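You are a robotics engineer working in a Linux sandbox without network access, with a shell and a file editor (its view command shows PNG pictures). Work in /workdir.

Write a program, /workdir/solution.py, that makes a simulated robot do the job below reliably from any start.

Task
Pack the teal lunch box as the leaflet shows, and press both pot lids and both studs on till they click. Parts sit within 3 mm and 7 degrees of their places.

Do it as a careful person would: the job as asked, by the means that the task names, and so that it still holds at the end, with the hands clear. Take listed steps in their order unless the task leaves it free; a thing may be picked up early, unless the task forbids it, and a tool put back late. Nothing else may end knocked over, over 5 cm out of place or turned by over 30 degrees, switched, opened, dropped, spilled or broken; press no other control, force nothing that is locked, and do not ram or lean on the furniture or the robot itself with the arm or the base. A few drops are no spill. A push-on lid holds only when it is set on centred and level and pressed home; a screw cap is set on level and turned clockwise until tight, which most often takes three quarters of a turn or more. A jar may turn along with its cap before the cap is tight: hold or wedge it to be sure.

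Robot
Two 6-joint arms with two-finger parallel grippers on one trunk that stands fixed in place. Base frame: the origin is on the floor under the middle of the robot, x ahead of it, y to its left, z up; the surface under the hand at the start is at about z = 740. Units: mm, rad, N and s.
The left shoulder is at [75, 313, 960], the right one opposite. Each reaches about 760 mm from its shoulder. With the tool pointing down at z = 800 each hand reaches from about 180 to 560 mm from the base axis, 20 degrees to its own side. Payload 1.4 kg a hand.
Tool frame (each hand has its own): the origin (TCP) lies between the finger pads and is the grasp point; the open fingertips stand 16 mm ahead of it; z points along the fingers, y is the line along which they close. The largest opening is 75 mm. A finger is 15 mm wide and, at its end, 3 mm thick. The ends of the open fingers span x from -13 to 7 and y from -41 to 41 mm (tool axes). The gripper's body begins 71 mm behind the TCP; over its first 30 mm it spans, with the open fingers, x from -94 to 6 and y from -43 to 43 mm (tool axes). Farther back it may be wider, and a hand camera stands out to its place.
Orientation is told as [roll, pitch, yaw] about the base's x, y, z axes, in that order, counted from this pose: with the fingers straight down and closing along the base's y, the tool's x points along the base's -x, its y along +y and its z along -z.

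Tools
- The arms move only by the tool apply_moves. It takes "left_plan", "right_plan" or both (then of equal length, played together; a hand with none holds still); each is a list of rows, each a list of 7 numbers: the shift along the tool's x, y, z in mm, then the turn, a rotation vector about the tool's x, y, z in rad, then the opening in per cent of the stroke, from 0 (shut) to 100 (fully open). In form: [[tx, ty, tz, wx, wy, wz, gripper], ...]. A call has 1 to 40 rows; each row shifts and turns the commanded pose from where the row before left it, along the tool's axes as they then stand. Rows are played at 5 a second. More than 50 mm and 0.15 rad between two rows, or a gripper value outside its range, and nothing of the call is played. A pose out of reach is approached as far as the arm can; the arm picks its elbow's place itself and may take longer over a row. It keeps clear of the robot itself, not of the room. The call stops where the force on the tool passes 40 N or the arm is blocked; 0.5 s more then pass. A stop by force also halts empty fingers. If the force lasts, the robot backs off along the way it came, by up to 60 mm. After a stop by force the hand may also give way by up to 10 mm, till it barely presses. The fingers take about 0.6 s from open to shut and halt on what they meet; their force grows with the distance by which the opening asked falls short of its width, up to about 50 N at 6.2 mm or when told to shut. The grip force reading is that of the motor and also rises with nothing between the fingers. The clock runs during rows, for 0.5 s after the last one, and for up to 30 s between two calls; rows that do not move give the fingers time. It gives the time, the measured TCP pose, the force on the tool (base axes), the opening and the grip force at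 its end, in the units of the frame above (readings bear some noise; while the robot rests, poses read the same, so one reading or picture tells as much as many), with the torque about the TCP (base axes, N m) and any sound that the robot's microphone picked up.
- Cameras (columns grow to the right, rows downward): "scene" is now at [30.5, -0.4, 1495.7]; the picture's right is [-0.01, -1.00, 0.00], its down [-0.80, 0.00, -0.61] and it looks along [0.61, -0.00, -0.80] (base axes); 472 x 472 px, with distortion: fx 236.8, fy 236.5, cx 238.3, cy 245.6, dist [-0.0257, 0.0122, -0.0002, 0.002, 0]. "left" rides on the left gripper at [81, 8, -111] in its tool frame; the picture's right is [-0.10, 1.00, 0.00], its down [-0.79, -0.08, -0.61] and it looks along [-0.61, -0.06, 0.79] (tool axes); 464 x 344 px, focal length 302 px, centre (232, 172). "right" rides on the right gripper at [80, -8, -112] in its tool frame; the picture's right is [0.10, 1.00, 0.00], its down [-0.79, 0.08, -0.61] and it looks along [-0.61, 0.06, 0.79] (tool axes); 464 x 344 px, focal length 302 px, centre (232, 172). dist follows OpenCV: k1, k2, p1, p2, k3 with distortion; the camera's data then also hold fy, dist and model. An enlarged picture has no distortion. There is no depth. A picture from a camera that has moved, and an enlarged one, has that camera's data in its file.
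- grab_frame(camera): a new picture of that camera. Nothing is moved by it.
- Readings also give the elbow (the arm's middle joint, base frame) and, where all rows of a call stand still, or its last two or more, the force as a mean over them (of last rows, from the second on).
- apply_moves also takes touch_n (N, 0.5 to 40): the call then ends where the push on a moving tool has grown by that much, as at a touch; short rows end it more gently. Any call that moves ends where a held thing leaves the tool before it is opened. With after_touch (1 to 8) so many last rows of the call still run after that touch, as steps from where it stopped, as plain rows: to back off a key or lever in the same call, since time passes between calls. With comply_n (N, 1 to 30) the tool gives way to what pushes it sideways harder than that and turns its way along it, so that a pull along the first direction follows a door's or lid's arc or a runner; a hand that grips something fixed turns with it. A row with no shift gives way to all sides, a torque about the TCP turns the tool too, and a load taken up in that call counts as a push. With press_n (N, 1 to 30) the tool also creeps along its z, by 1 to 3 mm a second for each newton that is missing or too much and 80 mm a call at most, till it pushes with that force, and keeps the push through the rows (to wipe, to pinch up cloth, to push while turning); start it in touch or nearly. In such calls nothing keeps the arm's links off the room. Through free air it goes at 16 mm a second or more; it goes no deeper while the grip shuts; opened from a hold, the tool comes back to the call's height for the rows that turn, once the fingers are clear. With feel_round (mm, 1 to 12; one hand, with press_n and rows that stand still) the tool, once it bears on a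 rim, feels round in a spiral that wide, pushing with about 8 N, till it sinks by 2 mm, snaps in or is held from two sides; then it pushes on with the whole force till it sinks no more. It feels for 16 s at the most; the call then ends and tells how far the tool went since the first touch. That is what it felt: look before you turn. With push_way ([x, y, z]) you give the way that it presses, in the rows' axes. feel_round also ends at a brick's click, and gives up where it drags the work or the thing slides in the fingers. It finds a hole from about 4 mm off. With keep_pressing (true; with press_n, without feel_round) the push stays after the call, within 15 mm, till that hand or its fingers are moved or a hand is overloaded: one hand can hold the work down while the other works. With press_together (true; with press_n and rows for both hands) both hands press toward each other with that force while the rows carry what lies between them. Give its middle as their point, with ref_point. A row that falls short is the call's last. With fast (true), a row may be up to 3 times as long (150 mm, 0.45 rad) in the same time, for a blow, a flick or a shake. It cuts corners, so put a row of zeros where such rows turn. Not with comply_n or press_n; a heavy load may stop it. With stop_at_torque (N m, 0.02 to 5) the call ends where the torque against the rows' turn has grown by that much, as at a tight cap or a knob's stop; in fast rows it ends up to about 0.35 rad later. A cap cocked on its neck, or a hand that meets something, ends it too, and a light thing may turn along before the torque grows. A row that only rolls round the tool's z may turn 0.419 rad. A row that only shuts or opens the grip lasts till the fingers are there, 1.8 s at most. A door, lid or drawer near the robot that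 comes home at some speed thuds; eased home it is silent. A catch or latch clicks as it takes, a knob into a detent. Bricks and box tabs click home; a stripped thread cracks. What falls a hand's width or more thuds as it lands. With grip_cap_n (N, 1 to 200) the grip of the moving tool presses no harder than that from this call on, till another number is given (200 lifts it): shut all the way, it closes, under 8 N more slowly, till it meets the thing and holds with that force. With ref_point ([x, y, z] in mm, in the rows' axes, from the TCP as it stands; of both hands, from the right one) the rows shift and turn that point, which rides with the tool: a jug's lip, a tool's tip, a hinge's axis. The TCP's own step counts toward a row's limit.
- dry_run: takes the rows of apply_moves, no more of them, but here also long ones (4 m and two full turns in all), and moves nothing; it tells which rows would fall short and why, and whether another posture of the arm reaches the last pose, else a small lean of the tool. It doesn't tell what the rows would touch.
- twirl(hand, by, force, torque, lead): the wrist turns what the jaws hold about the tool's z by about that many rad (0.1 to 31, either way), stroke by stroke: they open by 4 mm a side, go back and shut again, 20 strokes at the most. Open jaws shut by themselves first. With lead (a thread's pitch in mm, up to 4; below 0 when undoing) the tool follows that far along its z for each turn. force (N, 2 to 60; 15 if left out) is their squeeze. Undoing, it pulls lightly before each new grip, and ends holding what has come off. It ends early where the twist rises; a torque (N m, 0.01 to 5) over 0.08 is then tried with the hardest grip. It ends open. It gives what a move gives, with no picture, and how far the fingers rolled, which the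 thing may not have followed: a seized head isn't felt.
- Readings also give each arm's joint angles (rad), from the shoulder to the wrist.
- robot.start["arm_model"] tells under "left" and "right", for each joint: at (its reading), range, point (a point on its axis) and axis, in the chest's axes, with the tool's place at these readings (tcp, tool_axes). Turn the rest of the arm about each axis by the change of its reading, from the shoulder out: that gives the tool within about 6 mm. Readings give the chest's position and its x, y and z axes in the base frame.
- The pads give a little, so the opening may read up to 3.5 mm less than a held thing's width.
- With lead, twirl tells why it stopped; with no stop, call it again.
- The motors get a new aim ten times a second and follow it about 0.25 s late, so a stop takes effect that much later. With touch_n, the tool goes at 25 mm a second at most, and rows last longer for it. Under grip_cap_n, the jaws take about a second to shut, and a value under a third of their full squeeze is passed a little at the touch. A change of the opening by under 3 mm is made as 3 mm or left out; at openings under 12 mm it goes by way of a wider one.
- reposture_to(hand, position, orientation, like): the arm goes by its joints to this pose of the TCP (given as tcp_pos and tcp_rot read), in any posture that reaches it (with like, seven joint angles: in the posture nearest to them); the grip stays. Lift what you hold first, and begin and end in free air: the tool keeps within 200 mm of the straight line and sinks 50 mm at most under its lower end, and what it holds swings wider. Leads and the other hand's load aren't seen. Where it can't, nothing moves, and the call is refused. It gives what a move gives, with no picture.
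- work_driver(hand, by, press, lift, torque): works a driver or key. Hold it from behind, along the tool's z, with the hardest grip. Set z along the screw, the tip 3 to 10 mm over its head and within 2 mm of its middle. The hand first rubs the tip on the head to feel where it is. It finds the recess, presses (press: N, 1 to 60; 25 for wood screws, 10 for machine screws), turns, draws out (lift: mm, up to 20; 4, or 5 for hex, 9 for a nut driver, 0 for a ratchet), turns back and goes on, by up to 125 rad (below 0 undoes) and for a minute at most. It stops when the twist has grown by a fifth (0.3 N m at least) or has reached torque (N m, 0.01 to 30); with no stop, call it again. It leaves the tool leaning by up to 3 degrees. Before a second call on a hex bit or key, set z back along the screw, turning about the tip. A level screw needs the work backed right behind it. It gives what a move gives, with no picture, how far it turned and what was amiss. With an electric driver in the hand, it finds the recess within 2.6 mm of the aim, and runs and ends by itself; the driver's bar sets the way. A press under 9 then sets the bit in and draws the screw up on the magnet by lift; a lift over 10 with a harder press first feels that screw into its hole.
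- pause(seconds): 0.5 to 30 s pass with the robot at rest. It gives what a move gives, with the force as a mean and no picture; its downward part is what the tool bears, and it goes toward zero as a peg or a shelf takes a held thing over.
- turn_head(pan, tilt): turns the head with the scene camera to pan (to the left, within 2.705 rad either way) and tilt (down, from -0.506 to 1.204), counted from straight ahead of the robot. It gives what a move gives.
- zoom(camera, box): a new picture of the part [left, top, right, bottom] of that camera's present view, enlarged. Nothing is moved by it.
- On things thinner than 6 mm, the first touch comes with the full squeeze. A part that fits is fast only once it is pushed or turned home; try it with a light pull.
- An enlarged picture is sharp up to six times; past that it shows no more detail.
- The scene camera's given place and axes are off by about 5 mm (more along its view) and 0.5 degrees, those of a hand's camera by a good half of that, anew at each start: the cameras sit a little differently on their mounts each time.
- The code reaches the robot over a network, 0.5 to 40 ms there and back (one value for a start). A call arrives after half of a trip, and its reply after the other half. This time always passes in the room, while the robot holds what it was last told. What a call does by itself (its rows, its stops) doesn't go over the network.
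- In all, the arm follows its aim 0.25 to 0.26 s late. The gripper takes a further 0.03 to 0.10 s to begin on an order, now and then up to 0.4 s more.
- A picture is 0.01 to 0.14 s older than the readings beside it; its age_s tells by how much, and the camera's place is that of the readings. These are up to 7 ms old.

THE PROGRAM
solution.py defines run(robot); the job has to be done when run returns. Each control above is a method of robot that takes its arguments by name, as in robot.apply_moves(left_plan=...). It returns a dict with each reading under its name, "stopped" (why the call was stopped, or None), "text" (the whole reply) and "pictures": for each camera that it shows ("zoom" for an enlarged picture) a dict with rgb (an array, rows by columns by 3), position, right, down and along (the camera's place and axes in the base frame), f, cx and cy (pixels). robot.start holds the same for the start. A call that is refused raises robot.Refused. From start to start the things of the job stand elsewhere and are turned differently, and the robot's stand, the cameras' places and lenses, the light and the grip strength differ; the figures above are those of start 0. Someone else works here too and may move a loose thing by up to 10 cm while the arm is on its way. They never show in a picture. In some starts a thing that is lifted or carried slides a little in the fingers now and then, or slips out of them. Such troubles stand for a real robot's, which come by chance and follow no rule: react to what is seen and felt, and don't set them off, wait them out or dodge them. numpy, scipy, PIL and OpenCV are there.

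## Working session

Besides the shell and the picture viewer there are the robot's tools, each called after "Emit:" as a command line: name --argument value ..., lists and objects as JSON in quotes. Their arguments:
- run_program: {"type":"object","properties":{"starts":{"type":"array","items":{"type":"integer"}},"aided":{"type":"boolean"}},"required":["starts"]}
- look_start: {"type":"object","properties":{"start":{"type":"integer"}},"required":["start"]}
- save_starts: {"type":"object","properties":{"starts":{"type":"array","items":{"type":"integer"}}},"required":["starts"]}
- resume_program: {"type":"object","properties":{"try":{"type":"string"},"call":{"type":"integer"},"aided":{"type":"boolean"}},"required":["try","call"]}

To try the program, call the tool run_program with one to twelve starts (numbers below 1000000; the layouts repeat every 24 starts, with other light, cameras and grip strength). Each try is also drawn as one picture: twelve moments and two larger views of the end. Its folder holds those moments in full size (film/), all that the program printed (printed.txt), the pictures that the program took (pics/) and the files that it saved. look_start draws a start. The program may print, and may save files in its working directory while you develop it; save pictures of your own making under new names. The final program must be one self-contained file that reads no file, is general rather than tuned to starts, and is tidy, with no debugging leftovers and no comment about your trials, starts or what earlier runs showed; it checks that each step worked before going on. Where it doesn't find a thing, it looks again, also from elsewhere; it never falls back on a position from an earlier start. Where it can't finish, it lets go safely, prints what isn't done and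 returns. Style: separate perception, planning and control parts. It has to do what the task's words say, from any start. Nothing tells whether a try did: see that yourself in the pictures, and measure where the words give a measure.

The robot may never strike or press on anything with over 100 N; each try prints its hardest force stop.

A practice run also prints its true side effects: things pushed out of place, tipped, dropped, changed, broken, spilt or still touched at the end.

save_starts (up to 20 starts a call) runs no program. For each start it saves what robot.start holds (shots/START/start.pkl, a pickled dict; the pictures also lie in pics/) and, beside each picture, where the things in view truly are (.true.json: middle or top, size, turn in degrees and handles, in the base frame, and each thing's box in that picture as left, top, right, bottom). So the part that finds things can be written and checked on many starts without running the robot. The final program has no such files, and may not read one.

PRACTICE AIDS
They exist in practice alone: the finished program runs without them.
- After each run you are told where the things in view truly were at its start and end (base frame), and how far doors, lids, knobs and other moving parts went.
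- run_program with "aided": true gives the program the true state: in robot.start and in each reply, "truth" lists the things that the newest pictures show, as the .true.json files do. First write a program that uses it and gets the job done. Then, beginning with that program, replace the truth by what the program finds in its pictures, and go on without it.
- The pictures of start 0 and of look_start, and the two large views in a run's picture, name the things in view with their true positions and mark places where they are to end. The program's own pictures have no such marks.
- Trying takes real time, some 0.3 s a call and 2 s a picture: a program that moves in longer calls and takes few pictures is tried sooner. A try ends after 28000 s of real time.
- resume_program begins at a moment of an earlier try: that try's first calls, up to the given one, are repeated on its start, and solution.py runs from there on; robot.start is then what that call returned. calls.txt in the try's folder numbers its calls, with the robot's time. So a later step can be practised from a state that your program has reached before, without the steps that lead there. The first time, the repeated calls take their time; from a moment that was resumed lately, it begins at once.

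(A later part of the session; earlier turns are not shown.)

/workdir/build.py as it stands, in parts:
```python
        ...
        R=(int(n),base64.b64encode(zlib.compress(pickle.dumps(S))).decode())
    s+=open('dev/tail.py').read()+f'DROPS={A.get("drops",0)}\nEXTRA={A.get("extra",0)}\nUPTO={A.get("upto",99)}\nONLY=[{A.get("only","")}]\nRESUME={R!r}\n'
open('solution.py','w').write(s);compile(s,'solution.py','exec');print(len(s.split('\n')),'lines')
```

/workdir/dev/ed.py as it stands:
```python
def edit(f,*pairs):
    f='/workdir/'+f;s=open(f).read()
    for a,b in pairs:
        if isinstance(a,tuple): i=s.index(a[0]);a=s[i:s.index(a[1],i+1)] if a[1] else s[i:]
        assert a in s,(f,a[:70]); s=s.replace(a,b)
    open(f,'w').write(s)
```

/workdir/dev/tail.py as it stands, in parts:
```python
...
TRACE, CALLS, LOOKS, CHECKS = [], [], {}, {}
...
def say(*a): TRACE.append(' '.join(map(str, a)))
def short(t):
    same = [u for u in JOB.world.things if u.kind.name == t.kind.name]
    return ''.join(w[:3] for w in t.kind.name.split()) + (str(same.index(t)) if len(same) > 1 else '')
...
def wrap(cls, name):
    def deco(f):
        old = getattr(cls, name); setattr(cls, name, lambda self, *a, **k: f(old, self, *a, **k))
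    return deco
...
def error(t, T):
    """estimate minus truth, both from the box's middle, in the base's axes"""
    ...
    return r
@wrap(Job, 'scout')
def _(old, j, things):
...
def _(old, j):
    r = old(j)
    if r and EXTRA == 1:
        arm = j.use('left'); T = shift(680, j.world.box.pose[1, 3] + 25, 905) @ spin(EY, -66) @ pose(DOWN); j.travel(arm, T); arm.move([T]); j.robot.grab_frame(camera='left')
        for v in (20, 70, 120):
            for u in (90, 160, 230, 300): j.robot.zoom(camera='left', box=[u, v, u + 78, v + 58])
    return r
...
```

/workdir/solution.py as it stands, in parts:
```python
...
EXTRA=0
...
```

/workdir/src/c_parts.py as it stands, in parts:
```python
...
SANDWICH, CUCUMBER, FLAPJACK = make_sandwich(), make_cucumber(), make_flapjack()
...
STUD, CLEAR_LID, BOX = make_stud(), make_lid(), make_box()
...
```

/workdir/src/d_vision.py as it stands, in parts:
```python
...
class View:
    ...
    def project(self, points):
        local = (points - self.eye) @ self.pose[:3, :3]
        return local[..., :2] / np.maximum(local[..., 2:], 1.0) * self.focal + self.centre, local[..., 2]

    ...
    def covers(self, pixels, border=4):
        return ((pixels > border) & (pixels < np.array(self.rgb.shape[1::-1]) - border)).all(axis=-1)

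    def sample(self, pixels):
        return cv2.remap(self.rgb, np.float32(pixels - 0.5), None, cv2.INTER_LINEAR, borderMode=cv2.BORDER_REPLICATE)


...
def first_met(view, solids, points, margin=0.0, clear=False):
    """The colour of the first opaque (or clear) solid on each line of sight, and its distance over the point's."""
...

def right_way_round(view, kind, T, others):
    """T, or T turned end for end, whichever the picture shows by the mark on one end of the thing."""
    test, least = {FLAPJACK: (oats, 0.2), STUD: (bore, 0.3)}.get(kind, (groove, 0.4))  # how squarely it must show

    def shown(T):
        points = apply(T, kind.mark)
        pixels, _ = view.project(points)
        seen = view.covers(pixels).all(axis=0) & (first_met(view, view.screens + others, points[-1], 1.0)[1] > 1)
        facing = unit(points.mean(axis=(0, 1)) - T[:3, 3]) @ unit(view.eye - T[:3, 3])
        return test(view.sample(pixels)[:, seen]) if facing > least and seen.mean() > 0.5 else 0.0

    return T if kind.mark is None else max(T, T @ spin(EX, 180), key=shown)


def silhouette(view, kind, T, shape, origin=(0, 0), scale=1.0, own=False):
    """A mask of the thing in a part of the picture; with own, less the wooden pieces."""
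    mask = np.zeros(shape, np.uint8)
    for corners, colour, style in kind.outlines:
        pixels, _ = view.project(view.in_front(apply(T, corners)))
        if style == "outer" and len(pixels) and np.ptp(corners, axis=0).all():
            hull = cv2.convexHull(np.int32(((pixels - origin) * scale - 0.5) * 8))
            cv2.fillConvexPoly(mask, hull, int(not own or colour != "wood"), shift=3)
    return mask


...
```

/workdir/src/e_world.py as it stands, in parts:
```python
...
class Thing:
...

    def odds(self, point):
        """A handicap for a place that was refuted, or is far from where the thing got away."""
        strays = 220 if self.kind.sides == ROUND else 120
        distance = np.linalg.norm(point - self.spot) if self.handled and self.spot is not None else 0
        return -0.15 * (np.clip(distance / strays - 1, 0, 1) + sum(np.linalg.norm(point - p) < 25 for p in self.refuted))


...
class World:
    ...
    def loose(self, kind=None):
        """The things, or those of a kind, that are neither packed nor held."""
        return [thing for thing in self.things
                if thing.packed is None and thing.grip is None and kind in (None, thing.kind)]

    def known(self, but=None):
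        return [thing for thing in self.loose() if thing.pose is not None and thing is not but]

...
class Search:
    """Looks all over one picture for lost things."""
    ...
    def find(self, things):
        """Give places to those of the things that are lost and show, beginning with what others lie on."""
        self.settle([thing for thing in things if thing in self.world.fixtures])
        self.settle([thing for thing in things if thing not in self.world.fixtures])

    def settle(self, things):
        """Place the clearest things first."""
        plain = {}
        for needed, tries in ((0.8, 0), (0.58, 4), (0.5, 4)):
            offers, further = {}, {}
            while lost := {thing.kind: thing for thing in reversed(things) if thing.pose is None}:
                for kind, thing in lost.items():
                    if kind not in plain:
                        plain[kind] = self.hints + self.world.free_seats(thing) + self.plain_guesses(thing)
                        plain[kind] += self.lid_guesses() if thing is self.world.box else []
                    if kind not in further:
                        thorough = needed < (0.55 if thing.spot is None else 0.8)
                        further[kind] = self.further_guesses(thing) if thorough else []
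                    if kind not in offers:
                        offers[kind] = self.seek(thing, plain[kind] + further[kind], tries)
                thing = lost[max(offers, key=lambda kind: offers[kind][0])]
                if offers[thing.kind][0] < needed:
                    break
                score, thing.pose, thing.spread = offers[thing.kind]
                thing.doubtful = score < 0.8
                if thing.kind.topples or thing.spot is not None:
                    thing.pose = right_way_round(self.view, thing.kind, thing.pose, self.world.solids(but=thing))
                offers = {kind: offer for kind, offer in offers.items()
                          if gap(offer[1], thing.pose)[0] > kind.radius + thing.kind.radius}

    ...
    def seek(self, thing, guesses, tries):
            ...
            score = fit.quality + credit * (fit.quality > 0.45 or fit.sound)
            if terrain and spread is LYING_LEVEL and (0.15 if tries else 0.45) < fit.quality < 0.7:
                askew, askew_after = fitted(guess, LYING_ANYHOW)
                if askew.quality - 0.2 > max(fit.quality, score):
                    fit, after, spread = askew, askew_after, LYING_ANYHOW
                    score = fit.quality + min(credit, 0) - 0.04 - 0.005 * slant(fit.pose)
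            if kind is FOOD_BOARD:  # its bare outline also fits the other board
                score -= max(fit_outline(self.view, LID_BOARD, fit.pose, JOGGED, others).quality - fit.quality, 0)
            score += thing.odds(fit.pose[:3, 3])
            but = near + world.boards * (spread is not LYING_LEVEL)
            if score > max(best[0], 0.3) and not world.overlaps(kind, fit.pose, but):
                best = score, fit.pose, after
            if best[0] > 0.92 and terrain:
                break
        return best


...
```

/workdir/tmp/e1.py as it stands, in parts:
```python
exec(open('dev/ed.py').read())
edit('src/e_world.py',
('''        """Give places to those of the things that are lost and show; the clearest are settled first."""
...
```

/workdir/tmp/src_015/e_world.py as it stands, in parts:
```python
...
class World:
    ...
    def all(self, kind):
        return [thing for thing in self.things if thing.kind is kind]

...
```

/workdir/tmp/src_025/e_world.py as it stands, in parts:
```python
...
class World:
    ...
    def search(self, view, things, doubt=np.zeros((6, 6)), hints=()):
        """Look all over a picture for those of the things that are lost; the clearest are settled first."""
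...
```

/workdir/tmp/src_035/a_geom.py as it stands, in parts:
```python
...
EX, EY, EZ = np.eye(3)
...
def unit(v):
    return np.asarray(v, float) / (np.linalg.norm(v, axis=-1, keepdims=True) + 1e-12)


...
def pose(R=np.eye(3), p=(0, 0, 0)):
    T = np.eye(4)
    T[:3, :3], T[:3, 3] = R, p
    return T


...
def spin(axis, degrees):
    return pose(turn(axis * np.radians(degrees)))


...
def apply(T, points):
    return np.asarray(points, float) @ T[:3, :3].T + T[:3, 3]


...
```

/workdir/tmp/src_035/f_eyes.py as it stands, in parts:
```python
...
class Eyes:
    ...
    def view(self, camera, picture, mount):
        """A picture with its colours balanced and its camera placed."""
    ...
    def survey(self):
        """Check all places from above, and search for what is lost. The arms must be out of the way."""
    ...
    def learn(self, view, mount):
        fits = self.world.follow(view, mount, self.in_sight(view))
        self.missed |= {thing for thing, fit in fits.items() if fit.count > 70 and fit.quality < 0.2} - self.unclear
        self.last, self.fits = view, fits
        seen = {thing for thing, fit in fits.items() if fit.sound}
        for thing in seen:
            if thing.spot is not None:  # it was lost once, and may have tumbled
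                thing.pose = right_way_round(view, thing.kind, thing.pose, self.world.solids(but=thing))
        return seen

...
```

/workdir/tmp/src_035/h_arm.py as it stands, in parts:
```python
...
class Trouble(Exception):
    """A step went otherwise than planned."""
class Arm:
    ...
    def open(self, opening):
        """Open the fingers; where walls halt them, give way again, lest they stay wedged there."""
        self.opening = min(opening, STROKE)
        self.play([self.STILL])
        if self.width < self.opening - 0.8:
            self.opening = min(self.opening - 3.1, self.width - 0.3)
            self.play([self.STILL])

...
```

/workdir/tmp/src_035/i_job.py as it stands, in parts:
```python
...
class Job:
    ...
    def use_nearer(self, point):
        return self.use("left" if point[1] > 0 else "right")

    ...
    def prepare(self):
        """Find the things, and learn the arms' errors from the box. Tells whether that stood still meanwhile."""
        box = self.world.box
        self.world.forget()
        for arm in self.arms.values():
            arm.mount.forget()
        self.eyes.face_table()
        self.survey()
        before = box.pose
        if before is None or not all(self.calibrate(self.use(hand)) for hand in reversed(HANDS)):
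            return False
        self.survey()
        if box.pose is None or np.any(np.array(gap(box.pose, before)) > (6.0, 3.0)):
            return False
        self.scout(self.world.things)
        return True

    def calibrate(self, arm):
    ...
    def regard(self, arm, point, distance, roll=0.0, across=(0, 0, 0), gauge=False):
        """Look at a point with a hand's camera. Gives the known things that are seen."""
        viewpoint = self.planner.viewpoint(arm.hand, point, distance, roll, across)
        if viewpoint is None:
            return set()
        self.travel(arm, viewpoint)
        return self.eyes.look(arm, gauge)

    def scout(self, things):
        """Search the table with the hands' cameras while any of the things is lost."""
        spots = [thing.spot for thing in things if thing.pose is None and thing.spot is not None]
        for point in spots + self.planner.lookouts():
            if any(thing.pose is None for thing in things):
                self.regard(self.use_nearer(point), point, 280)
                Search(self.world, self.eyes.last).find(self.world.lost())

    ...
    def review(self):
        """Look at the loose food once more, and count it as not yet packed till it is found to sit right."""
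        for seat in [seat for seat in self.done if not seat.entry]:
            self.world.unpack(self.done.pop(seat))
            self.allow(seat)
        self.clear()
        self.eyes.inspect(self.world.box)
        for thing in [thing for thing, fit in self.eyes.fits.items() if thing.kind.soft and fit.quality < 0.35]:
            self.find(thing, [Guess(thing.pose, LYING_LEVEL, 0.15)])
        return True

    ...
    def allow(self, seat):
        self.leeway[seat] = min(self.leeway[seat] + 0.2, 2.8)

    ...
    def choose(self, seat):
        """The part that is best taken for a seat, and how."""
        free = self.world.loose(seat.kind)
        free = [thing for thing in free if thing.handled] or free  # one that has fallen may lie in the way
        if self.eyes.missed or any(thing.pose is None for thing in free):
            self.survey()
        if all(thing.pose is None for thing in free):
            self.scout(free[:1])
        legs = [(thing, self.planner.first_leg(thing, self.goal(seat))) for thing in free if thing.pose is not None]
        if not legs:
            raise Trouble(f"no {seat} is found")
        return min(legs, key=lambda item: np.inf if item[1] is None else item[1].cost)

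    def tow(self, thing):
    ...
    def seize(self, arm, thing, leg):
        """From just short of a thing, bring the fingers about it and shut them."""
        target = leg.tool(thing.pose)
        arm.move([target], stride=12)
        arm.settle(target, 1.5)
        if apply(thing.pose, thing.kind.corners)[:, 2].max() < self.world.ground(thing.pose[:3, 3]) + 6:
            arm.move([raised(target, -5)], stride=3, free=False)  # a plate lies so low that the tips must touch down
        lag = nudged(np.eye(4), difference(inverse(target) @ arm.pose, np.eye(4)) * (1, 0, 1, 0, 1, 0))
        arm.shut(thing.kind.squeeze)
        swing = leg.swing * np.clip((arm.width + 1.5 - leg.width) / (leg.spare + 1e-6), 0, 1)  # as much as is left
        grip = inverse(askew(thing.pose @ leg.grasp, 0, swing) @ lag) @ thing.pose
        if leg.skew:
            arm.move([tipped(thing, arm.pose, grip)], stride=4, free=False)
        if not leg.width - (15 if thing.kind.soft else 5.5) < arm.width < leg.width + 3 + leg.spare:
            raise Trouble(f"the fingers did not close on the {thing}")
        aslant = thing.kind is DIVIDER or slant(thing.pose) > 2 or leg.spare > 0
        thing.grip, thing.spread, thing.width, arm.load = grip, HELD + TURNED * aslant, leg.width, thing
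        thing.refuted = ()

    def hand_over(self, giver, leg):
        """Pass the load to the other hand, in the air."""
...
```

```bash
cd /workdir; python3 - <<'E'
exec(open('dev/ed.py').read())
edit('src/d_vision.py',
 (('def right_way_round(','def silhouette('),'''def marked(view, kind, T, others):
    """Above zero if the picture shows the mark on one end of a thing where it is in that pose; zero if it is hidden."""
    test, least = {FLAPJACK: (oats, 0.2), STUD: (bore, 0.3)}.get(kind, (groove, 0.4))  # how squarely it must show
    points = apply(T, kind.mark)
    pixels, _ = view.project(points)
    seen = view.covers(pixels).all(axis=0) & (first_met(view, view.screens + others, points[-1], 1.0)[1] > 1)
    facing = unit(points.mean(axis=(0, 1)) - T[:3, 3]) @ unit(view.eye - T[:3, 3])
    return test(view.sample(pixels)[:, seen]) if facing > least and seen.mean() > 0.5 else 0.0


def right_way_round(view, kind, T, others):
    """T, or T turned end for end, whichever the picture shows by the mark."""
    return T if kind.mark is None else max(T, T @ spin(EX, 180), key=lambda U: marked(view, kind, U, others))


'''))
edit('src/e_world.py',
 ('''            score += thing.odds(fit.pose[:3, 3])
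''','''            if kind is STUD and fit.sound:  # its outline is much the same from all sides
                score += 0.3 * marked(self.view, kind, fit.pose, others)
            score += thing.odds(fit.pose[:3, 3])
'''),
 ("score < 0.8\n","score < 0.75\n"),
 ('''    def odds(self, point):''','''    def refute(self):
        self.refuted, self.pose = (*self.refuted, self.pose[:3, 3]), None

    def odds(self, point):'''))
edit('src/f_eyes.py',
 ('''        for thing in seen:
''','''        for thing in seen:
            thing.doubtful &= mount is self.head
'''))
edit('src/i_job.py',
 ('''        self.scout(self.world.things)
        return True
''','''        for roll in (0.8, -0.8, 0.0):
            self.scout(self.world.things)
            if all([self.confirm(thing, roll) for thing in self.world.known() if thing not in self.world.fixtures]):
                break
            self.survey()
        return True
'''),
 ('''    def scout(self, things):''','''    def confirm(self, thing, roll):
        """Look closely at a thing, if its place is in doubt. Tells whether that place stands."""
        point = thing.pose[:3, 3]
        if thing.doubtful:
            self.regard(self.use_nearer(point), point, 260, roll)
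        if not (thing.doubtful and thing in self.eyes.fits and self.eyes.fits[thing].count > 25):
            return True
        thing.refute()
        Search(self.world, self.eyes.last).find([thing])
        self.eyes.missed.discard(thing)
        return False

    def scout(self, things):'''),
 ('''                self.allow(seat)
                raise Trouble(f"the {thing} cannot''','''                self.allow(seat)
                self.confirm(thing, 0.8)
                raise Trouble(f"the {thing} cannot'''),
 ('''        if not legs:
''','''        if not legs:
            for thing in free:
                thing.refuted = ()
'''),
 ('''            raise Trouble(f"the fingers did not close''','''            if thing.doubtful:
                thing.refute()
            raise Trouble(f"the fingers did not close'''),
 ("        thing.refuted = ()\n\n    def hand_over","        thing.refuted, thing.doubtful = (), False\n\n    def hand_over"),
 )
edit('dev/tail.py',
 ("@wrap(Job, 'scout')","""@wrap(Job, 'confirm')
def _(old, j, t, roll):
    if not t.doubtful: return old(j, t, roll)
    say('  confirm', short(t), t.pose[:3, 3].round()); r = old(j, t, roll)
    if not r: say('  REFUTED', short(t), None if t.pose is None else t.pose[:3, 3].round())
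    return r
@wrap(Job, 'scout')"""),
 ("    if r and EXTRA == 1:","""    if r and EXTRA == 3:
        j.survey(); j.robot.truth = list({(u['name'], tuple(u['centre'])): u for c in CALLS[-12:] for u in c.get('truth') or []}.values()); out = []
        for t in j.world.loose():
            m = re.search(r'ERR\\[(.*)\\] tilt (\\d+)/(\\S+)', error(t, t.pose))
            if t.pose is None: out.append(short(t) + ':LOST')
            elif t.kind is STUD: out.append('S%.0f' % np.degrees(np.arccos(t.pose[2, 2].clip(-1, 1))))
            elif m:
                d, tt, tilt = np.array(m[1].split(), float), float(m[3]), np.degrees(np.arccos(t.pose[2, 2].clip(-1, 1)))
                if t.kind.two_way: tilt, tt = min(tilt, 180 - tilt), min(tt, 180 - tt)
                if np.linalg.norm(d) > 4 or abs(tilt - tt) > 5: out.append(f'{short(t)}:{d.round()} {tilt:.0f}/{tt:.0f}')
        say('RESULT', *out, 'D:', [short(t) for t in j.world.known() if t.doubtful]); raise KeyboardInterrupt
    if r and EXTRA == 1:"""))
E
sed -n '/def first_leg/,/def /p' src/g_plan.py | head -50; cat dev/sum.sh; python3 build.py extra=3
```

```text
    def first_leg(self, thing, goal):
        """The first carry of the cheapest way to the goal, with changes of grip on the table or in the air; or None."""
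        roomy = self.first_leg_with(OPEN_TO_TAKE, thing, goal)
        if roomy is not None and roomy.cost < 2 * self.LEG_COST:
            return roomy
        tight = self.first_leg_with(OPEN_TO_RETAKE, thing, goal)
        return roomy if tight is None or (roomy is not None and roomy.cost < tight.cost + self.LEG_COST) else tight

    def first_leg_with(self, spare, thing, goal):
#!/bin/bash
# sum.sh RUN... : one line per carry
for r in "$@"; do echo "#### $r"; python3 - $r <<'P'
import sys,re
out=[]
for l in open(f'/workdir/runs/{sys.argv[1]}/trace.txt'):
    l=l.rstrip()
    if l.startswith('=='): out.append('\n'+re.sub(r'^== | t=.*','',l)+':')
    elif l.startswith('  take'): m=re.search(r'(left|right) at (\[.*\]) (w\d+) lean(\d+) skew(\S+) cost(\S+) ?(VIA)?',l);out.append(f" {m[1][0]} {m[3]} L{m[4]}"+('' if m[5]=='0/0' else ' s'+m[5])+(' VIA' if m[7] else ''))
    elif l.startswith('   insert'): out.append(' X'*l.count(' X')+(' insFAIL' if 'False' in l[-6:] else ''))
    elif l.startswith('   press') or 'heard' in l and '>' in l:
        F=re.findall(r'F(-?\d+)',l)
        if 'heard' in l: out.append(f' snapF{F[0]}')
        if l.endswith('False'): out.append(' NOSNAP '+' '.join(F))
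    elif l.startswith('  sits'): v=[float(x) for x in re.findall(r'-?\d+\.\d*',l)];out.append(f" {'ok' if 'True' in l else 'OFF'}({v[0]},{v[1]}"+(f',z{v[2]}' if abs(v[2])>.6 else '')+(f',a{max(map(abs,v[3:]))}' if max(map(abs,v[3:]))>1.5 else '')+')')
    elif l.startswith('  inspect') and '|' in l: out.append(' '+l[l.index('|'):])
    elif re.search('RECOV|TROUBLE|GIVE|SCOUT|HANDOVER|search (?!...lunbox)|END|^time|thud|Error|lost: \\[.[a-z]',l): out.append(' {'+l.strip()[:150]+'}')
    elif 'held[False' in l: out.append(' heldFalse#'+re.search(r'#(\d+)',l)[1])
    elif 'held[True' in l:
        v=[float(x) for x in re.findall(r'-?\d+\.\d*',re.search(r'held\[True \S+ \[(.*?)\]',l)[1])]
        if max(map(abs,v))>4: out.append(' slid#'+re.search(r'#(\d+)',l)[1]+str(v).replace(' ',''))
print(''.join(out).strip().replace('\n',' ## '))
P
done
2828 lines
```

Emit:
run_program --starts '[72,80,108,109,110,111,112,113,114,115]' --aided true

```text
start 72: the program ran to its end; ended at 65 s after 47 calls; force stops 0; side effects: none; picture: runs/037_start72/film.png
truly, at the start (base frame, mm): teal lunch box middle [513.0, 111.0, 765.0], turned -93.0 degrees; ice pack middle [618.0, 487.0, 775.0], turned -90.0 degrees; divider middle [546.0, 315.0, 775.0], turned -90.0 degrees; divider middle [581.0, 315.0, 775.0], turned -90.0 degrees; divider middle [616.0, 315.0, 775.0], turned -90.0 degrees; ham sandwich middle [531.0, 603.0, 769.0], turned 77.0 degrees; ham sandwich middle [368.0, 158.0, 763.0], turned -69.0 degrees; cheese block middle [685.0, 529.0, 762.0], turned 81.0 degrees; flapjack middle [458.0, 307.0, 771.0], turned -90.0 degrees; cucumber chunk middle [341.0, 349.0, 762.0], turned 36.0 degrees; red pot middle [542.0, 475.0, 771.0], turned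 -90.0 degrees; yellow pot middle [542.0, 393.0, 771.0], turned -90.0 degrees; clear lunch box lid middle [566.0, -203.0, 778.0], turned -90.0 degrees; red pot lid middle [452.0, -88.0, 756.0], turned -90.0 degrees; yellow pot lid middle [323.0, 53.0, 746.0], turned -1.0 degrees; press stud middle [373.0, -265.0, 750.0], turned -69.0 degrees
truly, at the end (base frame, mm): teal lunch box middle [513.0, 111.0, 765.0], turned -93.0 degrees; ice pack middle [618.0, 487.0, 775.0], turned -90.0 degrees; divider middle [546.0, 315.0, 775.0], turned -90.0 degrees; divider middle [581.0, 315.0, 775.0], turned -90.0 degrees; divider middle [616.0, 315.0, 775.0], turned -90.0 degrees; ham sandwich middle [531.0, 603.0, 769.0], turned 77.0 degrees; ham sandwich middle [368.0, 158.0, 763.0], turned -69.0 degrees; cheese block middle [685.0, 529.0, 762.0], turned 81.0 degrees; flapjack middle [458.0, 307.0, 771.0], turned -90.0 degrees; cucumber chunk middle [341.0, 349.0, 762.0], turned 36.0 degrees; red pot middle [542.0, 475.0, 771.0], turned -90.0 degrees; yellow pot middle [542.0, 393.0, 771.0], turned -90.0 degrees; clear lunch box lid middle [566.0, -203.0, 778.0], turned -90.0 degrees; red pot lid middle [452.0, -88.0, 756.0], turned -90.0 degrees; yellow pot lid middle [323.0, 53.0, 746.0], turned -1.0 degrees; press stud middle [373.0, -265.0, 750.0], turned -69.0 degrees
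Not done: KeyboardInterrupt()

start 80: the program ran to its end; ended at 81 s after 49 calls; force stops 0; side effects: none; picture: runs/037_start80/film.png
truly, at the start (base frame, mm): teal lunch box middle [462.0, 63.0, 765.0], turned -88.0 degrees; ice pack middle [505.0, 509.0, 775.0], turned -98.0 degrees; divider middle [496.0, 265.0, 775.0], turned -90.0 degrees; divider middle [531.0, 265.0, 775.0], turned -90.0 degrees; divider middle [566.0, 265.0, 775.0], turned -90.0 degrees; ham sandwich middle [186.0, 314.0, 763.0], turned -107.0 degrees; ham sandwich middle [391.0, 433.0, 773.0], turned 174.0 degrees; cheese block middle [323.0, 180.0, 762.0], turned 92.0 degrees; flapjack middle [408.0, 257.0, 771.0], turned -90.0 degrees; cucumber chunk middle [660.0, 329.0, 762.0], turned -10.0 degrees; red pot middle [346.0, 561.0, 761.0], turned -76.0 degrees; yellow pot middle [492.0, 343.0, 771.0], turned -90.0 degrees; clear lunch box lid middle [516.0, -253.0, 778.0], turned -90.0 degrees; red pot lid middle [402.0, -138.0, 756.0], turned -90.0 degrees; yellow pot lid middle [402.0, -218.0, 756.0], turned -90.0 degrees; press stud middle [332.0, -335.0, 750.0], turned -158.0 degrees
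truly, at the end (base frame, mm): teal lunch box middle [462.0, 63.0, 765.0], turned -88.0 degrees; ice pack middle [505.0, 509.0, 775.0], turned -98.0 degrees; divider middle [496.0, 265.0, 775.0], turned -90.0 degrees; divider middle [531.0, 265.0, 775.0], turned -90.0 degrees; divider middle [566.0, 265.0, 775.0], turned -90.0 degrees; ham sandwich middle [186.0, 314.0, 763.0], turned -107.0 degrees; ham sandwich middle [391.0, 433.0, 773.0], turned 174.0 degrees; cheese block middle [323.0, 180.0, 762.0], turned 92.0 degrees; flapjack middle [408.0, 257.0, 771.0], turned -90.0 degrees; cucumber chunk middle [660.0, 329.0, 762.0], turned -10.0 degrees; red pot middle [346.0, 561.0, 761.0], turned -76.0 degrees; yellow pot middle [492.0, 343.0, 771.0], turned -90.0 degrees; clear lunch box lid middle [516.0, -253.0, 778.0], turned -90.0 degrees; red pot lid middle [402.0, -138.0, 756.0], turned -90.0 degrees; yellow pot lid middle [402.0, -218.0, 756.0], turned -90.0 degrees; press stud middle [332.0, -335.0, 750.0], turned -158.0 degrees
Not done: KeyboardInterrupt()

start 108: the program ran to its end; ended at 125 s after 71 calls; force stops 0; side effects: none; picture: runs/037_start108/film.png
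truly, at the start (base frame, mm): teal lunch box middle [507.0, 9.0, 765.0], turned -93.0 degrees; ice pack middle [698.0, 308.0, 749.0], turned 74.0 degrees; divider middle [550.0, 216.0, 775.0], turned -94.0 degrees; divider middle [585.0, 213.0, 775.0], turned -94.0 degrees; divider middle [620.0, 210.0, 775.0], turned -94.0 degrees; ham sandwich middle [250.0, 258.0, 763.0], turned -86.0 degrees; ham sandwich middle [457.0, 352.0, 773.0], turned 72.0 degrees; cheese block middle [316.0, 137.0, 762.0], turned -125.0 degrees; flapjack middle [461.0, 215.0, 771.0], turned -94.0 degrees; cucumber chunk middle [453.0, 476.0, 772.0], turned -1.0 degrees; red pot middle [558.0, 376.0, 771.0], turned -94.0 degrees; yellow pot middle [552.0, 294.0, 771.0], turned -94.0 degrees; clear lunch box lid middle [567.0, -306.0, 778.0], turned -90.0 degrees; red pot lid middle [454.0, -190.0, 756.0], turned -90.0 degrees; yellow pot lid middle [364.0, -370.0, 746.0], turned 89.0 degrees; press stud middle [359.0, -454.0, 750.0], turned 140.0 degrees
truly, at the end (base frame, mm): teal lunch box middle [572.0, -10.0, 765.0], turned -93.0 degrees; ice pack middle [698.0, 308.0, 749.0], turned 74.0 degrees; divider middle [550.0, 216.0, 775.0], turned -94.0 degrees; divider middle [585.0, 213.0, 775.0], turned -94.0 degrees; divider middle [620.0, 210.0, 775.0], turned -94.0 degrees; ham sandwich middle [250.0, 258.0, 763.0], turned -86.0 degrees; ham sandwich middle [457.0, 352.0, 773.0], turned 72.0 degrees; cheese block middle [316.0, 137.0, 762.0], turned -125.0 degrees; flapjack middle [461.0, 215.0, 771.0], turned -94.0 degrees; cucumber chunk middle [453.0, 476.0, 772.0], turned -1.0 degrees; red pot middle [558.0, 376.0, 771.0], turned -94.0 degrees; yellow pot middle [552.0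, 294.0, 771.0], turned -94.0 degrees; clear lunch box lid middle [567.0, -306.0, 778.0], turned -90.0 degrees; red pot lid middle [454.0, -190.0, 756.0], turned -90.0 degrees; yellow pot lid middle [364.0, -370.0, 746.0], turned 89.0 degrees; press stud middle [359.0, -454.0, 750.0], turned 140.0 degrees
Not done: KeyboardInterrupt()

start 109: the program ran to its end; ended at 84 s after 49 calls; force stops 0; side effects: none; picture: runs/037_start109/film.png
truly, at the start (base frame, mm): teal lunch box middle [462.0, 57.0, 765.0], turned -92.0 degrees; ice pack middle [461.0, 513.0, 775.0], turned -120.0 degrees; divider middle [496.0, 265.0, 775.0], turned -90.0 degrees; divider middle [531.0, 265.0, 775.0], turned -90.0 degrees; divider middle [566.0, 265.0, 775.0], turned -90.0 degrees; ham sandwich middle [217.0, 398.0, 763.0], turned -5.0 degrees; ham sandwich middle [266.0, 211.0, 763.0], turned -169.0 degrees; cheese block middle [318.0, 127.0, 762.0], turned -31.0 degrees; flapjack middle [408.0, 257.0, 771.0], turned -90.0 degrees; cucumber chunk middle [640.0, 394.0, 762.0], turned 116.0 degrees; red pot middle [347.0, 560.0, 761.0], turned -168.0 degrees; yellow pot middle [492.0, 343.0, 771.0], turned -90.0 degrees; clear lunch box lid middle [516.0, -253.0, 778.0], turned -90.0 degrees; red pot lid middle [402.0, -138.0, 756.0], turned -90.0 degrees; yellow pot lid middle [211.0, -138.0, 746.0], turned 20.0 degrees; press stud middle [294.0, -156.0, 750.0], turned -172.0 degrees
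truly, at the end (base frame, mm): teal lunch box middle [462.0, 57.0, 765.0], turned -92.0 degrees; ice pack middle [461.0, 513.0, 775.0], turned -120.0 degrees; divider middle [496.0, 265.0, 775.0], turned -90.0 degrees; divider middle [531.0, 265.0, 775.0], turned -90.0 degrees; divider middle [566.0, 265.0, 775.0], turned -90.0 degrees; ham sandwich middle [217.0, 398.0, 763.0], turned -5.0 degrees; ham sandwich middle [266.0, 211.0, 763.0], turned -169.0 degrees; cheese block middle [318.0, 127.0, 762.0], turned -31.0 degrees; flapjack middle [408.0, 257.0, 771.0], turned -90.0 degrees; cucumber chunk middle [640.0, 394.0, 762.0], turned 116.0 degrees; red pot middle [347.0, 560.0, 761.0], turned -168.0 degrees; yellow pot middle [492.0, 343.0, 771.0], turned -90.0 degrees; clear lunch box lid middle [516.0, -253.0, 778.0], turned -90.0 degrees; red pot lid middle [402.0, -138.0, 756.0], turned -90.0 degrees; yellow pot lid middle [211.0, -138.0, 746.0], turned 20.0 degrees; press stud middle [294.0, -156.0, 750.0], turned -172.0 degrees
Not done: KeyboardInterrupt()

start 110: the program ran to its end; ended at 64 s after 45 calls; force stops 0; side effects: none; picture: runs/037_start110/film.png
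truly, at the start (base frame, mm): teal lunch box middle [515.0, 12.0, 765.0], turned -90.0 degrees; ice pack middle [690.0, 380.0, 765.0], turned 85.0 degrees; divider middle [546.0, 215.0, 775.0], turned -90.0 degrees; divider middle [581.0, 215.0, 775.0], turned -90.0 degrees; divider middle [616.0, 215.0, 775.0], turned -90.0 degrees; ham sandwich middle [263.0, 62.0, 763.0], turned -173.0 degrees; ham sandwich middle [418.0, 389.0, 773.0], turned 108.0 degrees; cheese block middle [540.0, 510.0, 762.0], turned -81.0 degrees; flapjack middle [458.0, 207.0, 771.0], turned -90.0 degrees; cucumber chunk middle [361.0, 177.0, 762.0], turned 19.0 degrees; red pot middle [560.0, 404.0, 771.0], turned 148.0 degrees; yellow pot middle [542.0, 293.0, 771.0], turned -90.0 degrees; clear lunch box lid middle [566.0, -303.0, 778.0], turned -90.0 degrees; red pot lid middle [452.0, -188.0, 756.0], turned -90.0 degrees; yellow pot lid middle [444.0, -300.0, 756.0], turned -90.0 degrees; press stud middle [325.0, -484.0, 750.0], turned -85.0 degrees
truly, at the end (base frame, mm): teal lunch box middle [515.0, 12.0, 765.0], turned -90.0 degrees; ice pack middle [690.0, 380.0, 765.0], turned 85.0 degrees; divider middle [546.0, 215.0, 775.0], turned -90.0 degrees; divider middle [581.0, 215.0, 775.0], turned -90.0 degrees; divider middle [616.0, 215.0, 775.0], turned -90.0 degrees; ham sandwich middle [263.0, 62.0, 763.0], turned -173.0 degrees; ham sandwich middle [418.0, 389.0, 773.0], turned 108.0 degrees; cheese block middle [540.0, 510.0, 762.0], turned -81.0 degrees; flapjack middle [458.0, 207.0, 771.0], turned -90.0 degrees; cucumber chunk middle [361.0, 177.0, 762.0], turned 19.0 degrees; red pot middle [560.0, 404.0, 771.0], turned 148.0 degrees; yellow pot middle [542.0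, 293.0, 771.0], turned -90.0 degrees; clear lunch box lid middle [566.0, -303.0, 778.0], turned -90.0 degrees; red pot lid middle [452.0, -188.0, 756.0], turned -90.0 degrees; yellow pot lid middle [444.0, -300.0, 756.0], turned -90.0 degrees; press stud middle [325.0, -484.0, 750.0], turned -85.0 degrees
Not done: KeyboardInterrupt()

start 111: the program ran to its end; ended at 77 s after 47 calls; force stops 0; side effects: none; picture: runs/037_start111/film.png
truly, at the start (base frame, mm): teal lunch box middle [465.0, 62.0, 765.0], turned -90.0 degrees; ice pack middle [568.0, 437.0, 775.0], turned -90.0 degrees; divider middle [496.0, 265.0, 775.0], turned -90.0 degrees; divider middle [531.0, 265.0, 775.0], turned -90.0 degrees; divider middle [566.0, 265.0, 775.0], turned -90.0 degrees; ham sandwich middle [263.0, 167.0, 763.0], turned 19.0 degrees; ham sandwich middle [620.0, 305.0, 769.0], turned 167.0 degrees; cheese block middle [370.0, 395.0, 772.0], turned 34.0 degrees; flapjack middle [408.0, 257.0, 771.0], turned -90.0 degrees; cucumber chunk middle [460.0, 496.0, 772.0], turned 170.0 degrees; red pot middle [367.0, 495.0, 771.0], turned -154.0 degrees; yellow pot middle [492.0, 343.0, 771.0], turned -90.0 degrees; clear lunch box lid middle [518.0, -249.0, 778.0], turned -87.0 degrees; red pot lid middle [397.0, -141.0, 756.0], turned -87.0 degrees; yellow pot lid middle [402.0, -221.0, 756.0], turned -87.0 degrees; press stud middle [453.0, -446.0, 750.0], turned 14.0 degrees
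truly, at the end (base frame, mm): teal lunch box middle [465.0, 62.0, 765.0], turned -90.0 degrees; ice pack middle [568.0, 437.0, 775.0], turned -90.0 degrees; divider middle [496.0, 265.0, 775.0], turned -90.0 degrees; divider middle [531.0, 265.0, 775.0], turned -90.0 degrees; divider middle [566.0, 265.0, 775.0], turned -90.0 degrees; ham sandwich middle [263.0, 167.0, 763.0], turned 19.0 degrees; ham sandwich middle [620.0, 305.0, 769.0], turned 167.0 degrees; cheese block middle [370.0, 395.0, 772.0], turned 34.0 degrees; flapjack middle [408.0, 257.0, 771.0], turned -90.0 degrees; cucumber chunk middle [460.0, 496.0, 772.0], turned 170.0 degrees; red pot middle [367.0, 495.0, 771.0], turned -154.0 degrees; yellow pot middle [492.0, 343.0, 771.0], turned -90.0 degrees; clear lunch box lid middle [518.0, -249.0, 778.0], turned -87.0 degrees; red pot lid middle [397.0, -141.0, 756.0], turned -87.0 degrees; yellow pot lid middle [402.0, -221.0, 756.0], turned -87.0 degrees; press stud middle [453.0, -446.0, 750.0], turned 14.0 degrees
Not done: KeyboardInterrupt()

start 112: the program ran to its end; ended at 66 s after 47 calls; force stops 0; side effects: none; picture: runs/037_start112/film.png
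truly, at the start (base frame, mm): teal lunch box middle [465.0, 162.0, 765.0], turned -90.0 degrees; ice pack middle [568.0, 537.0, 775.0], turned -90.0 degrees; divider middle [496.0, 365.0, 775.0], turned -90.0 degrees; divider middle [531.0, 365.0, 775.0], turned -90.0 degrees; divider middle [566.0, 365.0, 775.0], turned -90.0 degrees; ham sandwich middle [560.0, 659.0, 768.0], turned 164.0 degrees; ham sandwich middle [278.0, 198.0, 763.0], turned 43.0 degrees; cheese block middle [375.0, 434.0, 772.0], turned 67.0 degrees; flapjack middle [408.0, 357.0, 771.0], turned -90.0 degrees; cucumber chunk middle [681.0, 464.0, 762.0], turned 140.0 degrees; red pot middle [429.0, 554.0, 771.0], turned 8.0 degrees; yellow pot middle [492.0, 443.0, 771.0], turned -90.0 degrees; clear lunch box lid middle [516.0, -153.0, 778.0], turned -90.0 degrees; red pot lid middle [402.0, -38.0, 756.0], turned -90.0 degrees; yellow pot lid middle [345.0, -207.0, 752.0], turned -9.0 degrees; press stud middle [532.0, -327.0, 750.0], turned -81.0 degrees
truly, at the end (base frame, mm): teal lunch box middle [465.0, 162.0, 765.0], turned -90.0 degrees; ice pack middle [568.0, 537.0, 775.0], turned -90.0 degrees; divider middle [496.0, 365.0, 775.0], turned -90.0 degrees; divider middle [531.0, 365.0, 775.0], turned -90.0 degrees; divider middle [566.0, 365.0, 775.0], turned -90.0 degrees; ham sandwich middle [560.0, 659.0, 768.0], turned 164.0 degrees; ham sandwich middle [278.0, 198.0, 763.0], turned 43.0 degrees; cheese block middle [375.0, 434.0, 772.0], turned 67.0 degrees; flapjack middle [408.0, 357.0, 771.0], turned -90.0 degrees; cucumber chunk middle [681.0, 464.0, 762.0], turned 140.0 degrees; red pot middle [429.0, 554.0, 771.0], turned 8.0 degrees; yellow pot middle [492.0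, 443.0, 771.0], turned -90.0 degrees; clear lunch box lid middle [516.0, -153.0, 778.0], turned -90.0 degrees; red pot lid middle [402.0, -38.0, 756.0], turned -90.0 degrees; yellow pot lid middle [345.0, -207.0, 752.0], turned -9.0 degrees; press stud middle [532.0, -327.0, 750.0], turned -81.0 degrees
Not done: KeyboardInterrupt()

start 113: the program ran to its end; ended at 85 s after 51 calls; force stops 0; side effects: none; picture: runs/037_start113/film.png
truly, at the start (base frame, mm): teal lunch box middle [465.0, -38.0, 765.0], turned -90.0 degrees; ice pack middle [568.0, 337.0, 775.0], turned -90.0 degrees; divider middle [496.0, 165.0, 775.0], turned -90.0 degrees; divider middle [531.0, 165.0, 775.0], turned -90.0 degrees; divider middle [566.0, 165.0, 775.0], turned -90.0 degrees; ham sandwich middle [432.0, 378.0, 773.0], turned 87.0 degrees; ham sandwich middle [218.0, -12.0, 763.0], turned -153.0 degrees; cheese block middle [233.0, 312.0, 762.0], turned 58.0 degrees; flapjack middle [408.0, 157.0, 771.0], turned -90.0 degrees; cucumber chunk middle [513.0, 459.0, 762.0], turned -14.0 degrees; red pot middle [330.0, 177.0, 761.0], turned -60.0 degrees; yellow pot middle [492.0, 243.0, 771.0], turned -90.0 degrees; clear lunch box lid middle [516.0, -353.0, 778.0], turned -90.0 degrees; red pot lid middle [402.0, -238.0, 756.0], turned -90.0 degrees; yellow pot lid middle [240.0, -211.0, 746.0], turned 105.0 degrees; press stud middle [333.0, -521.0, 750.0], turned -25.0 degrees
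truly, at the end (base frame, mm): teal lunch box middle [465.0, -38.0, 765.0], turned -90.0 degrees; ice pack middle [568.0, 337.0, 775.0], turned -90.0 degrees; divider middle [496.0, 165.0, 775.0], turned -90.0 degrees; divider middle [531.0, 165.0, 775.0], turned -90.0 degrees; divider middle [566.0, 165.0, 775.0], turned -90.0 degrees; ham sandwich middle [432.0, 378.0, 773.0], turned 87.0 degrees; ham sandwich middle [218.0, -12.0, 763.0], turned -153.0 degrees; cheese block middle [233.0, 312.0, 762.0], turned 58.0 degrees; flapjack middle [408.0, 157.0, 771.0], turned -90.0 degrees; cucumber chunk middle [513.0, 459.0, 762.0], turned -14.0 degrees; red pot middle [330.0, 177.0, 761.0], turned -60.0 degrees; yellow pot middle [492.0, 243.0, 771.0], turned -90.0 degrees; clear lunch box lid middle [516.0, -353.0, 778.0], turned -90.0 degrees; red pot lid middle [402.0, -238.0, 756.0], turned -90.0 degrees; yellow pot lid middle [240.0, -211.0, 746.0], turned 105.0 degrees; press stud middle [333.0, -521.0, 750.0], turned -25.0 degrees
Not done: KeyboardInterrupt()

start 114: the program ran to its end; ended at 73 s after 45 calls; force stops 0; side effects: none; picture: runs/037_start114/film.png
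truly, at the start (base frame, mm): teal lunch box middle [490.0, 12.0, 765.0], turned -84.0 degrees; ice pack middle [701.0, 411.0, 750.0], turned 84.0 degrees; divider middle [560.0, 220.0, 775.0], turned -94.0 degrees; divider middle [595.0, 218.0, 775.0], turned -94.0 degrees; divider middle [630.0, 215.0, 775.0], turned -94.0 degrees; ham sandwich middle [480.0, 443.0, 773.0], turned 98.0 degrees; ham sandwich middle [403.0, 228.0, 769.0], turned 121.0 degrees; cheese block middle [705.0, 50.0, 762.0], turned -176.0 degrees; flapjack middle [472.0, 219.0, 771.0], turned -94.0 degrees; cucumber chunk middle [556.0, 371.0, 772.0], turned -133.0 degrees; red pot middle [359.0, 409.0, 761.0], turned -61.0 degrees; yellow pot middle [562.0, 299.0, 771.0], turned -94.0 degrees; clear lunch box lid middle [566.0, -303.0, 778.0], turned -90.0 degrees; red pot lid middle [452.0, -188.0, 756.0], turned -90.0 degrees; yellow pot lid middle [311.0, -206.0, 746.0], turned -172.0 degrees; press stud middle [370.0, -378.0, 750.0], turned -101.0 degrees
truly, at the end (base frame, mm): teal lunch box middle [490.0, 12.0, 765.0], turned -84.0 degrees; ice pack middle [701.0, 411.0, 750.0], turned 84.0 degrees; divider middle [560.0, 220.0, 775.0], turned -94.0 degrees; divider middle [595.0, 218.0, 775.0], turned -94.0 degrees; divider middle [630.0, 215.0, 775.0], turned -94.0 degrees; ham sandwich middle [480.0, 443.0, 773.0], turned 98.0 degrees; ham sandwich middle [403.0, 228.0, 769.0], turned 121.0 degrees; cheese block middle [705.0, 50.0, 762.0], turned -176.0 degrees; flapjack middle [472.0, 219.0, 771.0], turned -94.0 degrees; cucumber chunk middle [556.0, 371.0, 772.0], turned -133.0 degrees; red pot middle [359.0, 409.0, 761.0], turned -61.0 degrees; yellow pot middle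 [562.0, 299.0, 771.0], turned -94.0 degrees; clear lunch box lid middle [566.0, -303.0, 778.0], turned -90.0 degrees; red pot lid middle [452.0, -188.0, 756.0], turned -90.0 degrees; yellow pot lid middle [311.0, -206.0, 746.0], turned -172.0 degrees; press stud middle [370.0, -378.0, 750.0], turned -101.0 degrees
Not done: KeyboardInterrupt()

start 115: the program ran to its end; ended at 98 s after 61 calls; force stops 0; side effects: none; picture: runs/037_start115/film.png
truly, at the start (base frame, mm): teal lunch box middle [474.0, 4.0, 765.0], turned -90.0 degrees; ice pack middle [503.0, 421.0, 775.0], turned 95.0 degrees; divider middle [496.0, 215.0, 775.0], turned -90.0 degrees; divider middle [531.0, 215.0, 775.0], turned -90.0 degrees; divider middle [566.0, 215.0, 775.0], turned -90.0 degrees; ham sandwich middle [389.0, 496.0, 770.0], turned -38.0 degrees; ham sandwich middle [305.0, 250.0, 763.0], turned -112.0 degrees; cheese block middle [622.0, 457.0, 766.0], turned -64.0 degrees; flapjack middle [408.0, 207.0, 771.0], turned -90.0 degrees; cucumber chunk middle [622.0, 270.0, 762.0], turned 82.0 degrees; red pot middle [338.0, 150.0, 761.0], turned -23.0 degrees; yellow pot middle [492.0, 293.0, 771.0], turned -90.0 degrees; clear lunch box lid middle [516.0, -303.0, 778.0], turned -90.0 degrees; red pot lid middle [402.0, -188.0, 756.0], turned -90.0 degrees; yellow pot lid middle [237.0, -298.0, 746.0], turned -120.0 degrees; press stud middle [255.0, -221.0, 750.0], turned 139.0 degrees
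truly, at the end (base frame, mm): teal lunch box middle [474.0, 4.0, 765.0], turned -90.0 degrees; ice pack middle [503.0, 421.0, 775.0], turned 95.0 degrees; divider middle [496.0, 215.0, 775.0], turned -90.0 degrees; divider middle [531.0, 215.0, 775.0], turned -90.0 degrees; divider middle [566.0, 215.0, 775.0], turned -90.0 degrees; ham sandwich middle [389.0, 496.0, 770.0], turned -38.0 degrees; ham sandwich middle [305.0, 250.0, 763.0], turned -112.0 degrees; cheese block middle [622.0, 457.0, 766.0], turned -64.0 degrees; flapjack middle [408.0, 207.0, 771.0], turned -90.0 degrees; cucumber chunk middle [622.0, 270.0, 762.0], turned 82.0 degrees; red pot middle [338.0, 150.0, 761.0], turned -23.0 degrees; yellow pot middle [492.0, 293.0, 771.0], turned -90.0 degrees; clear lunch box lid middle [516.0, -303.0, 778.0], turned -90.0 degrees; red pot lid middle [402.0, -188.0, 756.0], turned -90.0 degrees; yellow pot lid middle [237.0, -298.0, 746.0], turned -120.0 degrees; press stud middle [255.0, -221.0, 750.0], turned 139.0 degrees
Not done: KeyboardInterrupt()
```

```bash
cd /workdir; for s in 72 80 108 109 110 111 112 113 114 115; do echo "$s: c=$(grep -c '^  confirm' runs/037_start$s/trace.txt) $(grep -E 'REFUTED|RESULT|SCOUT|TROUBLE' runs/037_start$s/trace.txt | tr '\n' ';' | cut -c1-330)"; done
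```

```text
72: c=2 RESULT S0 S0 D: [];    say('RESULT', *out, 'D:', [short(t) for t in j.world.known() if t.doubtful]); raise KeyboardInterrupt;
80: c=3 RESULT S180 S0 D: [];    say('RESULT', *out, 'D:', [short(t) for t in j.world.known() if t.doubtful]); raise KeyboardInterrupt;
108: c=2 RESULT icepac:[-3. -2.  4.] 87/86 S0 S0 D: [];    say('RESULT', *out, 'D:', [short(t) for t in j.world.known() if t.doubtful]); raise KeyboardInterrupt;
109: c=3 RESULT S0 S0 D: [];    say('RESULT', *out, 'D:', [short(t) for t in j.world.known() if t.doubtful]); raise KeyboardInterrupt;
110: c=1 RESULT redpot:[ 4. -0.  0.] 1/0 che:[ 4. -0.  0.] 0/0 S0 S0 D: [];    say('RESULT', *out, 'D:', [short(t) for t in j.world.known() if t.doubtful]); raise KeyboardInterrupt;
111: c=2 RESULT S0 S0 D: [];    say('RESULT', *out, 'D:', [short(t) for t in j.world.known() if t.doubtful]); raise KeyboardInterrupt;
112: c=2 RESULT S0 S0 D: [];    say('RESULT', *out, 'D:', [short(t) for t in j.world.known() if t.doubtful]); raise KeyboardInterrupt;
113: c=3 RESULT S180 S0 D: [];    say('RESULT', *out, 'D:', [short(t) for t in j.world.known() if t.doubtful]); raise KeyboardInterrupt;
114: c=1 RESULT san0:[-1.  3.  6.] 44/10 S0 S0 D: [];    say('RESULT', *out, 'D:', [short(t) for t in j.world.known() if t.doubtful]); raise KeyboardInterrupt;
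115: c=4   REFUTED yelpot [503. 288. 769.];RESULT yelpot:[ 3.  0. -3.] 1/0 che:[ 7.  4. -4.] 1/22 S0 S90 D: [];    say('RESULT', *out, 'D:', [short(t) for t in j.world.known() if t.doubtful]); raise KeyboardInterrupt;
```

```bash
cd /workdir; grep -vE "^   #" runs/037_start114/trace.txt | cut -c1-210 | head -16; echo; grep -vE "^   #" runs/037_start115/trace.txt | cut -c1-210 | head -28
```

```text
  survey#5
   search [('lunbox', array([497.,  17., 736.]))]
   search [('fooboa', array([564., 340., 734.]))]
   search [('lidboa', array([ 541., -300.,  733.]))] cam3.7/0.2 lunbox:85d3 fooboa:64d2 lidboa:95d2
   lost: [] 22.1s
  look#14 r cam8.8/2.6 lunbox:84 lidboa:74
  look#16 r cam5.1/1.0 lunbox:87
  look#18 r cam3.6/0.5 lunbox:71d2
  look#21 l cam10.1/3.6 lunbox:87 fooboa:65
  look#23 l cam1.2/0.5 lunbox:79
  look#25 l cam1.6/0.4 lunbox:92 che:89
  survey#27 cam0.1/0.0 lunbox:85d2 fooboa:77 lidboa:77 clelid:87 icepac:92 div0:86 div1:90 div2:68 redpot:74 yelpot:85 redpotlid:95 yelpotlid:93 fla:80 cuc:60 san0:72 san1:69 che:90 stu0:86 stu1:85
   lost: [] 0.8s
  confirm cuc [567. 376. 772.]
  look#36 l cam0.3/0.4 fooboa:84d2 san1:87 cuc:74 san0:81d13 yelpot:82 fla:75 icepac:87
  survey#38 cam0.1/0.0 lunbox:85 fooboa:75 lidboa:77 clelid:88 icepac:90d2 div0:86 div1:90 div2:68 redpot:75 yelpot:85 redpotlid:95 yelpotlid:93 fla:81 cuc:60 san0:60d8 san1:69 che:91 stu0:87 stu1:85

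  survey#5
   search [('lunbox', array([479.,  -1., 734.]))]
   search [('fooboa', array([490., 324., 731.]))]
   search [('lidboa', array([ 487., -309.,  733.]))] cam3.1/0.4 lunbox:82d5 fooboa:66d3 lidboa:93d4
   lost: [] 27.0s
  look#14 r cam6.5/3.6 lunbox:86 lidboa:75
  look#16 r cam2.3/0.5 lunbox:87
  look#18 r cam3.0/0.1 lunbox:85d3 lidboa:77 fooboa:32n13
  look#21 l cam13.9/3.2 lunbox:82 fooboa:63
  look#23 l cam1.9/0.6 lunbox:82 lidboa:65
  look#25 l cam2.5/0.3 lunbox:85 redpot:76
  survey#27 cam0.1/0.0 lunbox:82 fooboa:79 lidboa:75d2 clelid:86 icepac:95 div0:81 div1:69 div2:88 redpot:57 yelpot:70 redpotlid:95 yelpotlid:90 fla:76 cuc:82 san0:71 san1:62 che:86 stu0:90 stu1:80
   lost: [] 1.0s
  confirm yelpot [502. 288. 771.]
  look#36 l cam2.3/0.3 fooboa:83d2 icepac:91 yelpot:45n125 san0:53 fla:61 div0:91 div1:84 div2:78d2
   search [('yelpot', array([503., 288., 769.]))]
  REFUTED yelpot [503. 288. 769.]
  confirm san1 [401. 495. 770.]
  look#38 l cam4.1/0.7 fooboa:78 san1:52 icepac:92
  confirm stu1 [ 358. -423.  751.]
  look#41 r cam2.1/0.5 lidboa:80d2 clelid:65 stu1:89
  survey#43 cam0.1/0.0 lunbox:82 fooboa:78d2 lidboa:75 clelid:87 icepac:95 div0:84 div1:68d2 div2:90 redpot:59 yelpot:76 redpotlid:94 yelpotlid:90 fla:76 cuc:80 san0:69 san1:63 che:86 stu0:84 stu1:79d2
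   lost: [] 1.0s
  confirm yelpot [503. 289. 768.]
  look#52 l cam0.8/0.2 fooboa:69 div0:90 div1:87d2 yelpot:63 div2:82 icepac:84 cuc:73
  survey#54 cam0.0/0.0 lunbox:82 fooboa:80 lidboa:76 clelid:87 icepac:95 div0:83 div1:62 div2:88 redpot:55 yelpot:78 redpotlid:94 yelpotlid:90 fla:77 cuc:81 san0:72 san1:63 che:86 stu0:87 stu1:81
   lost: [] 0.8s
RESULT yelpot:[ 3.  0. -3.] 1/0 che:[ 7.  4. -4.] 1/22 S0 S90 D: []
```

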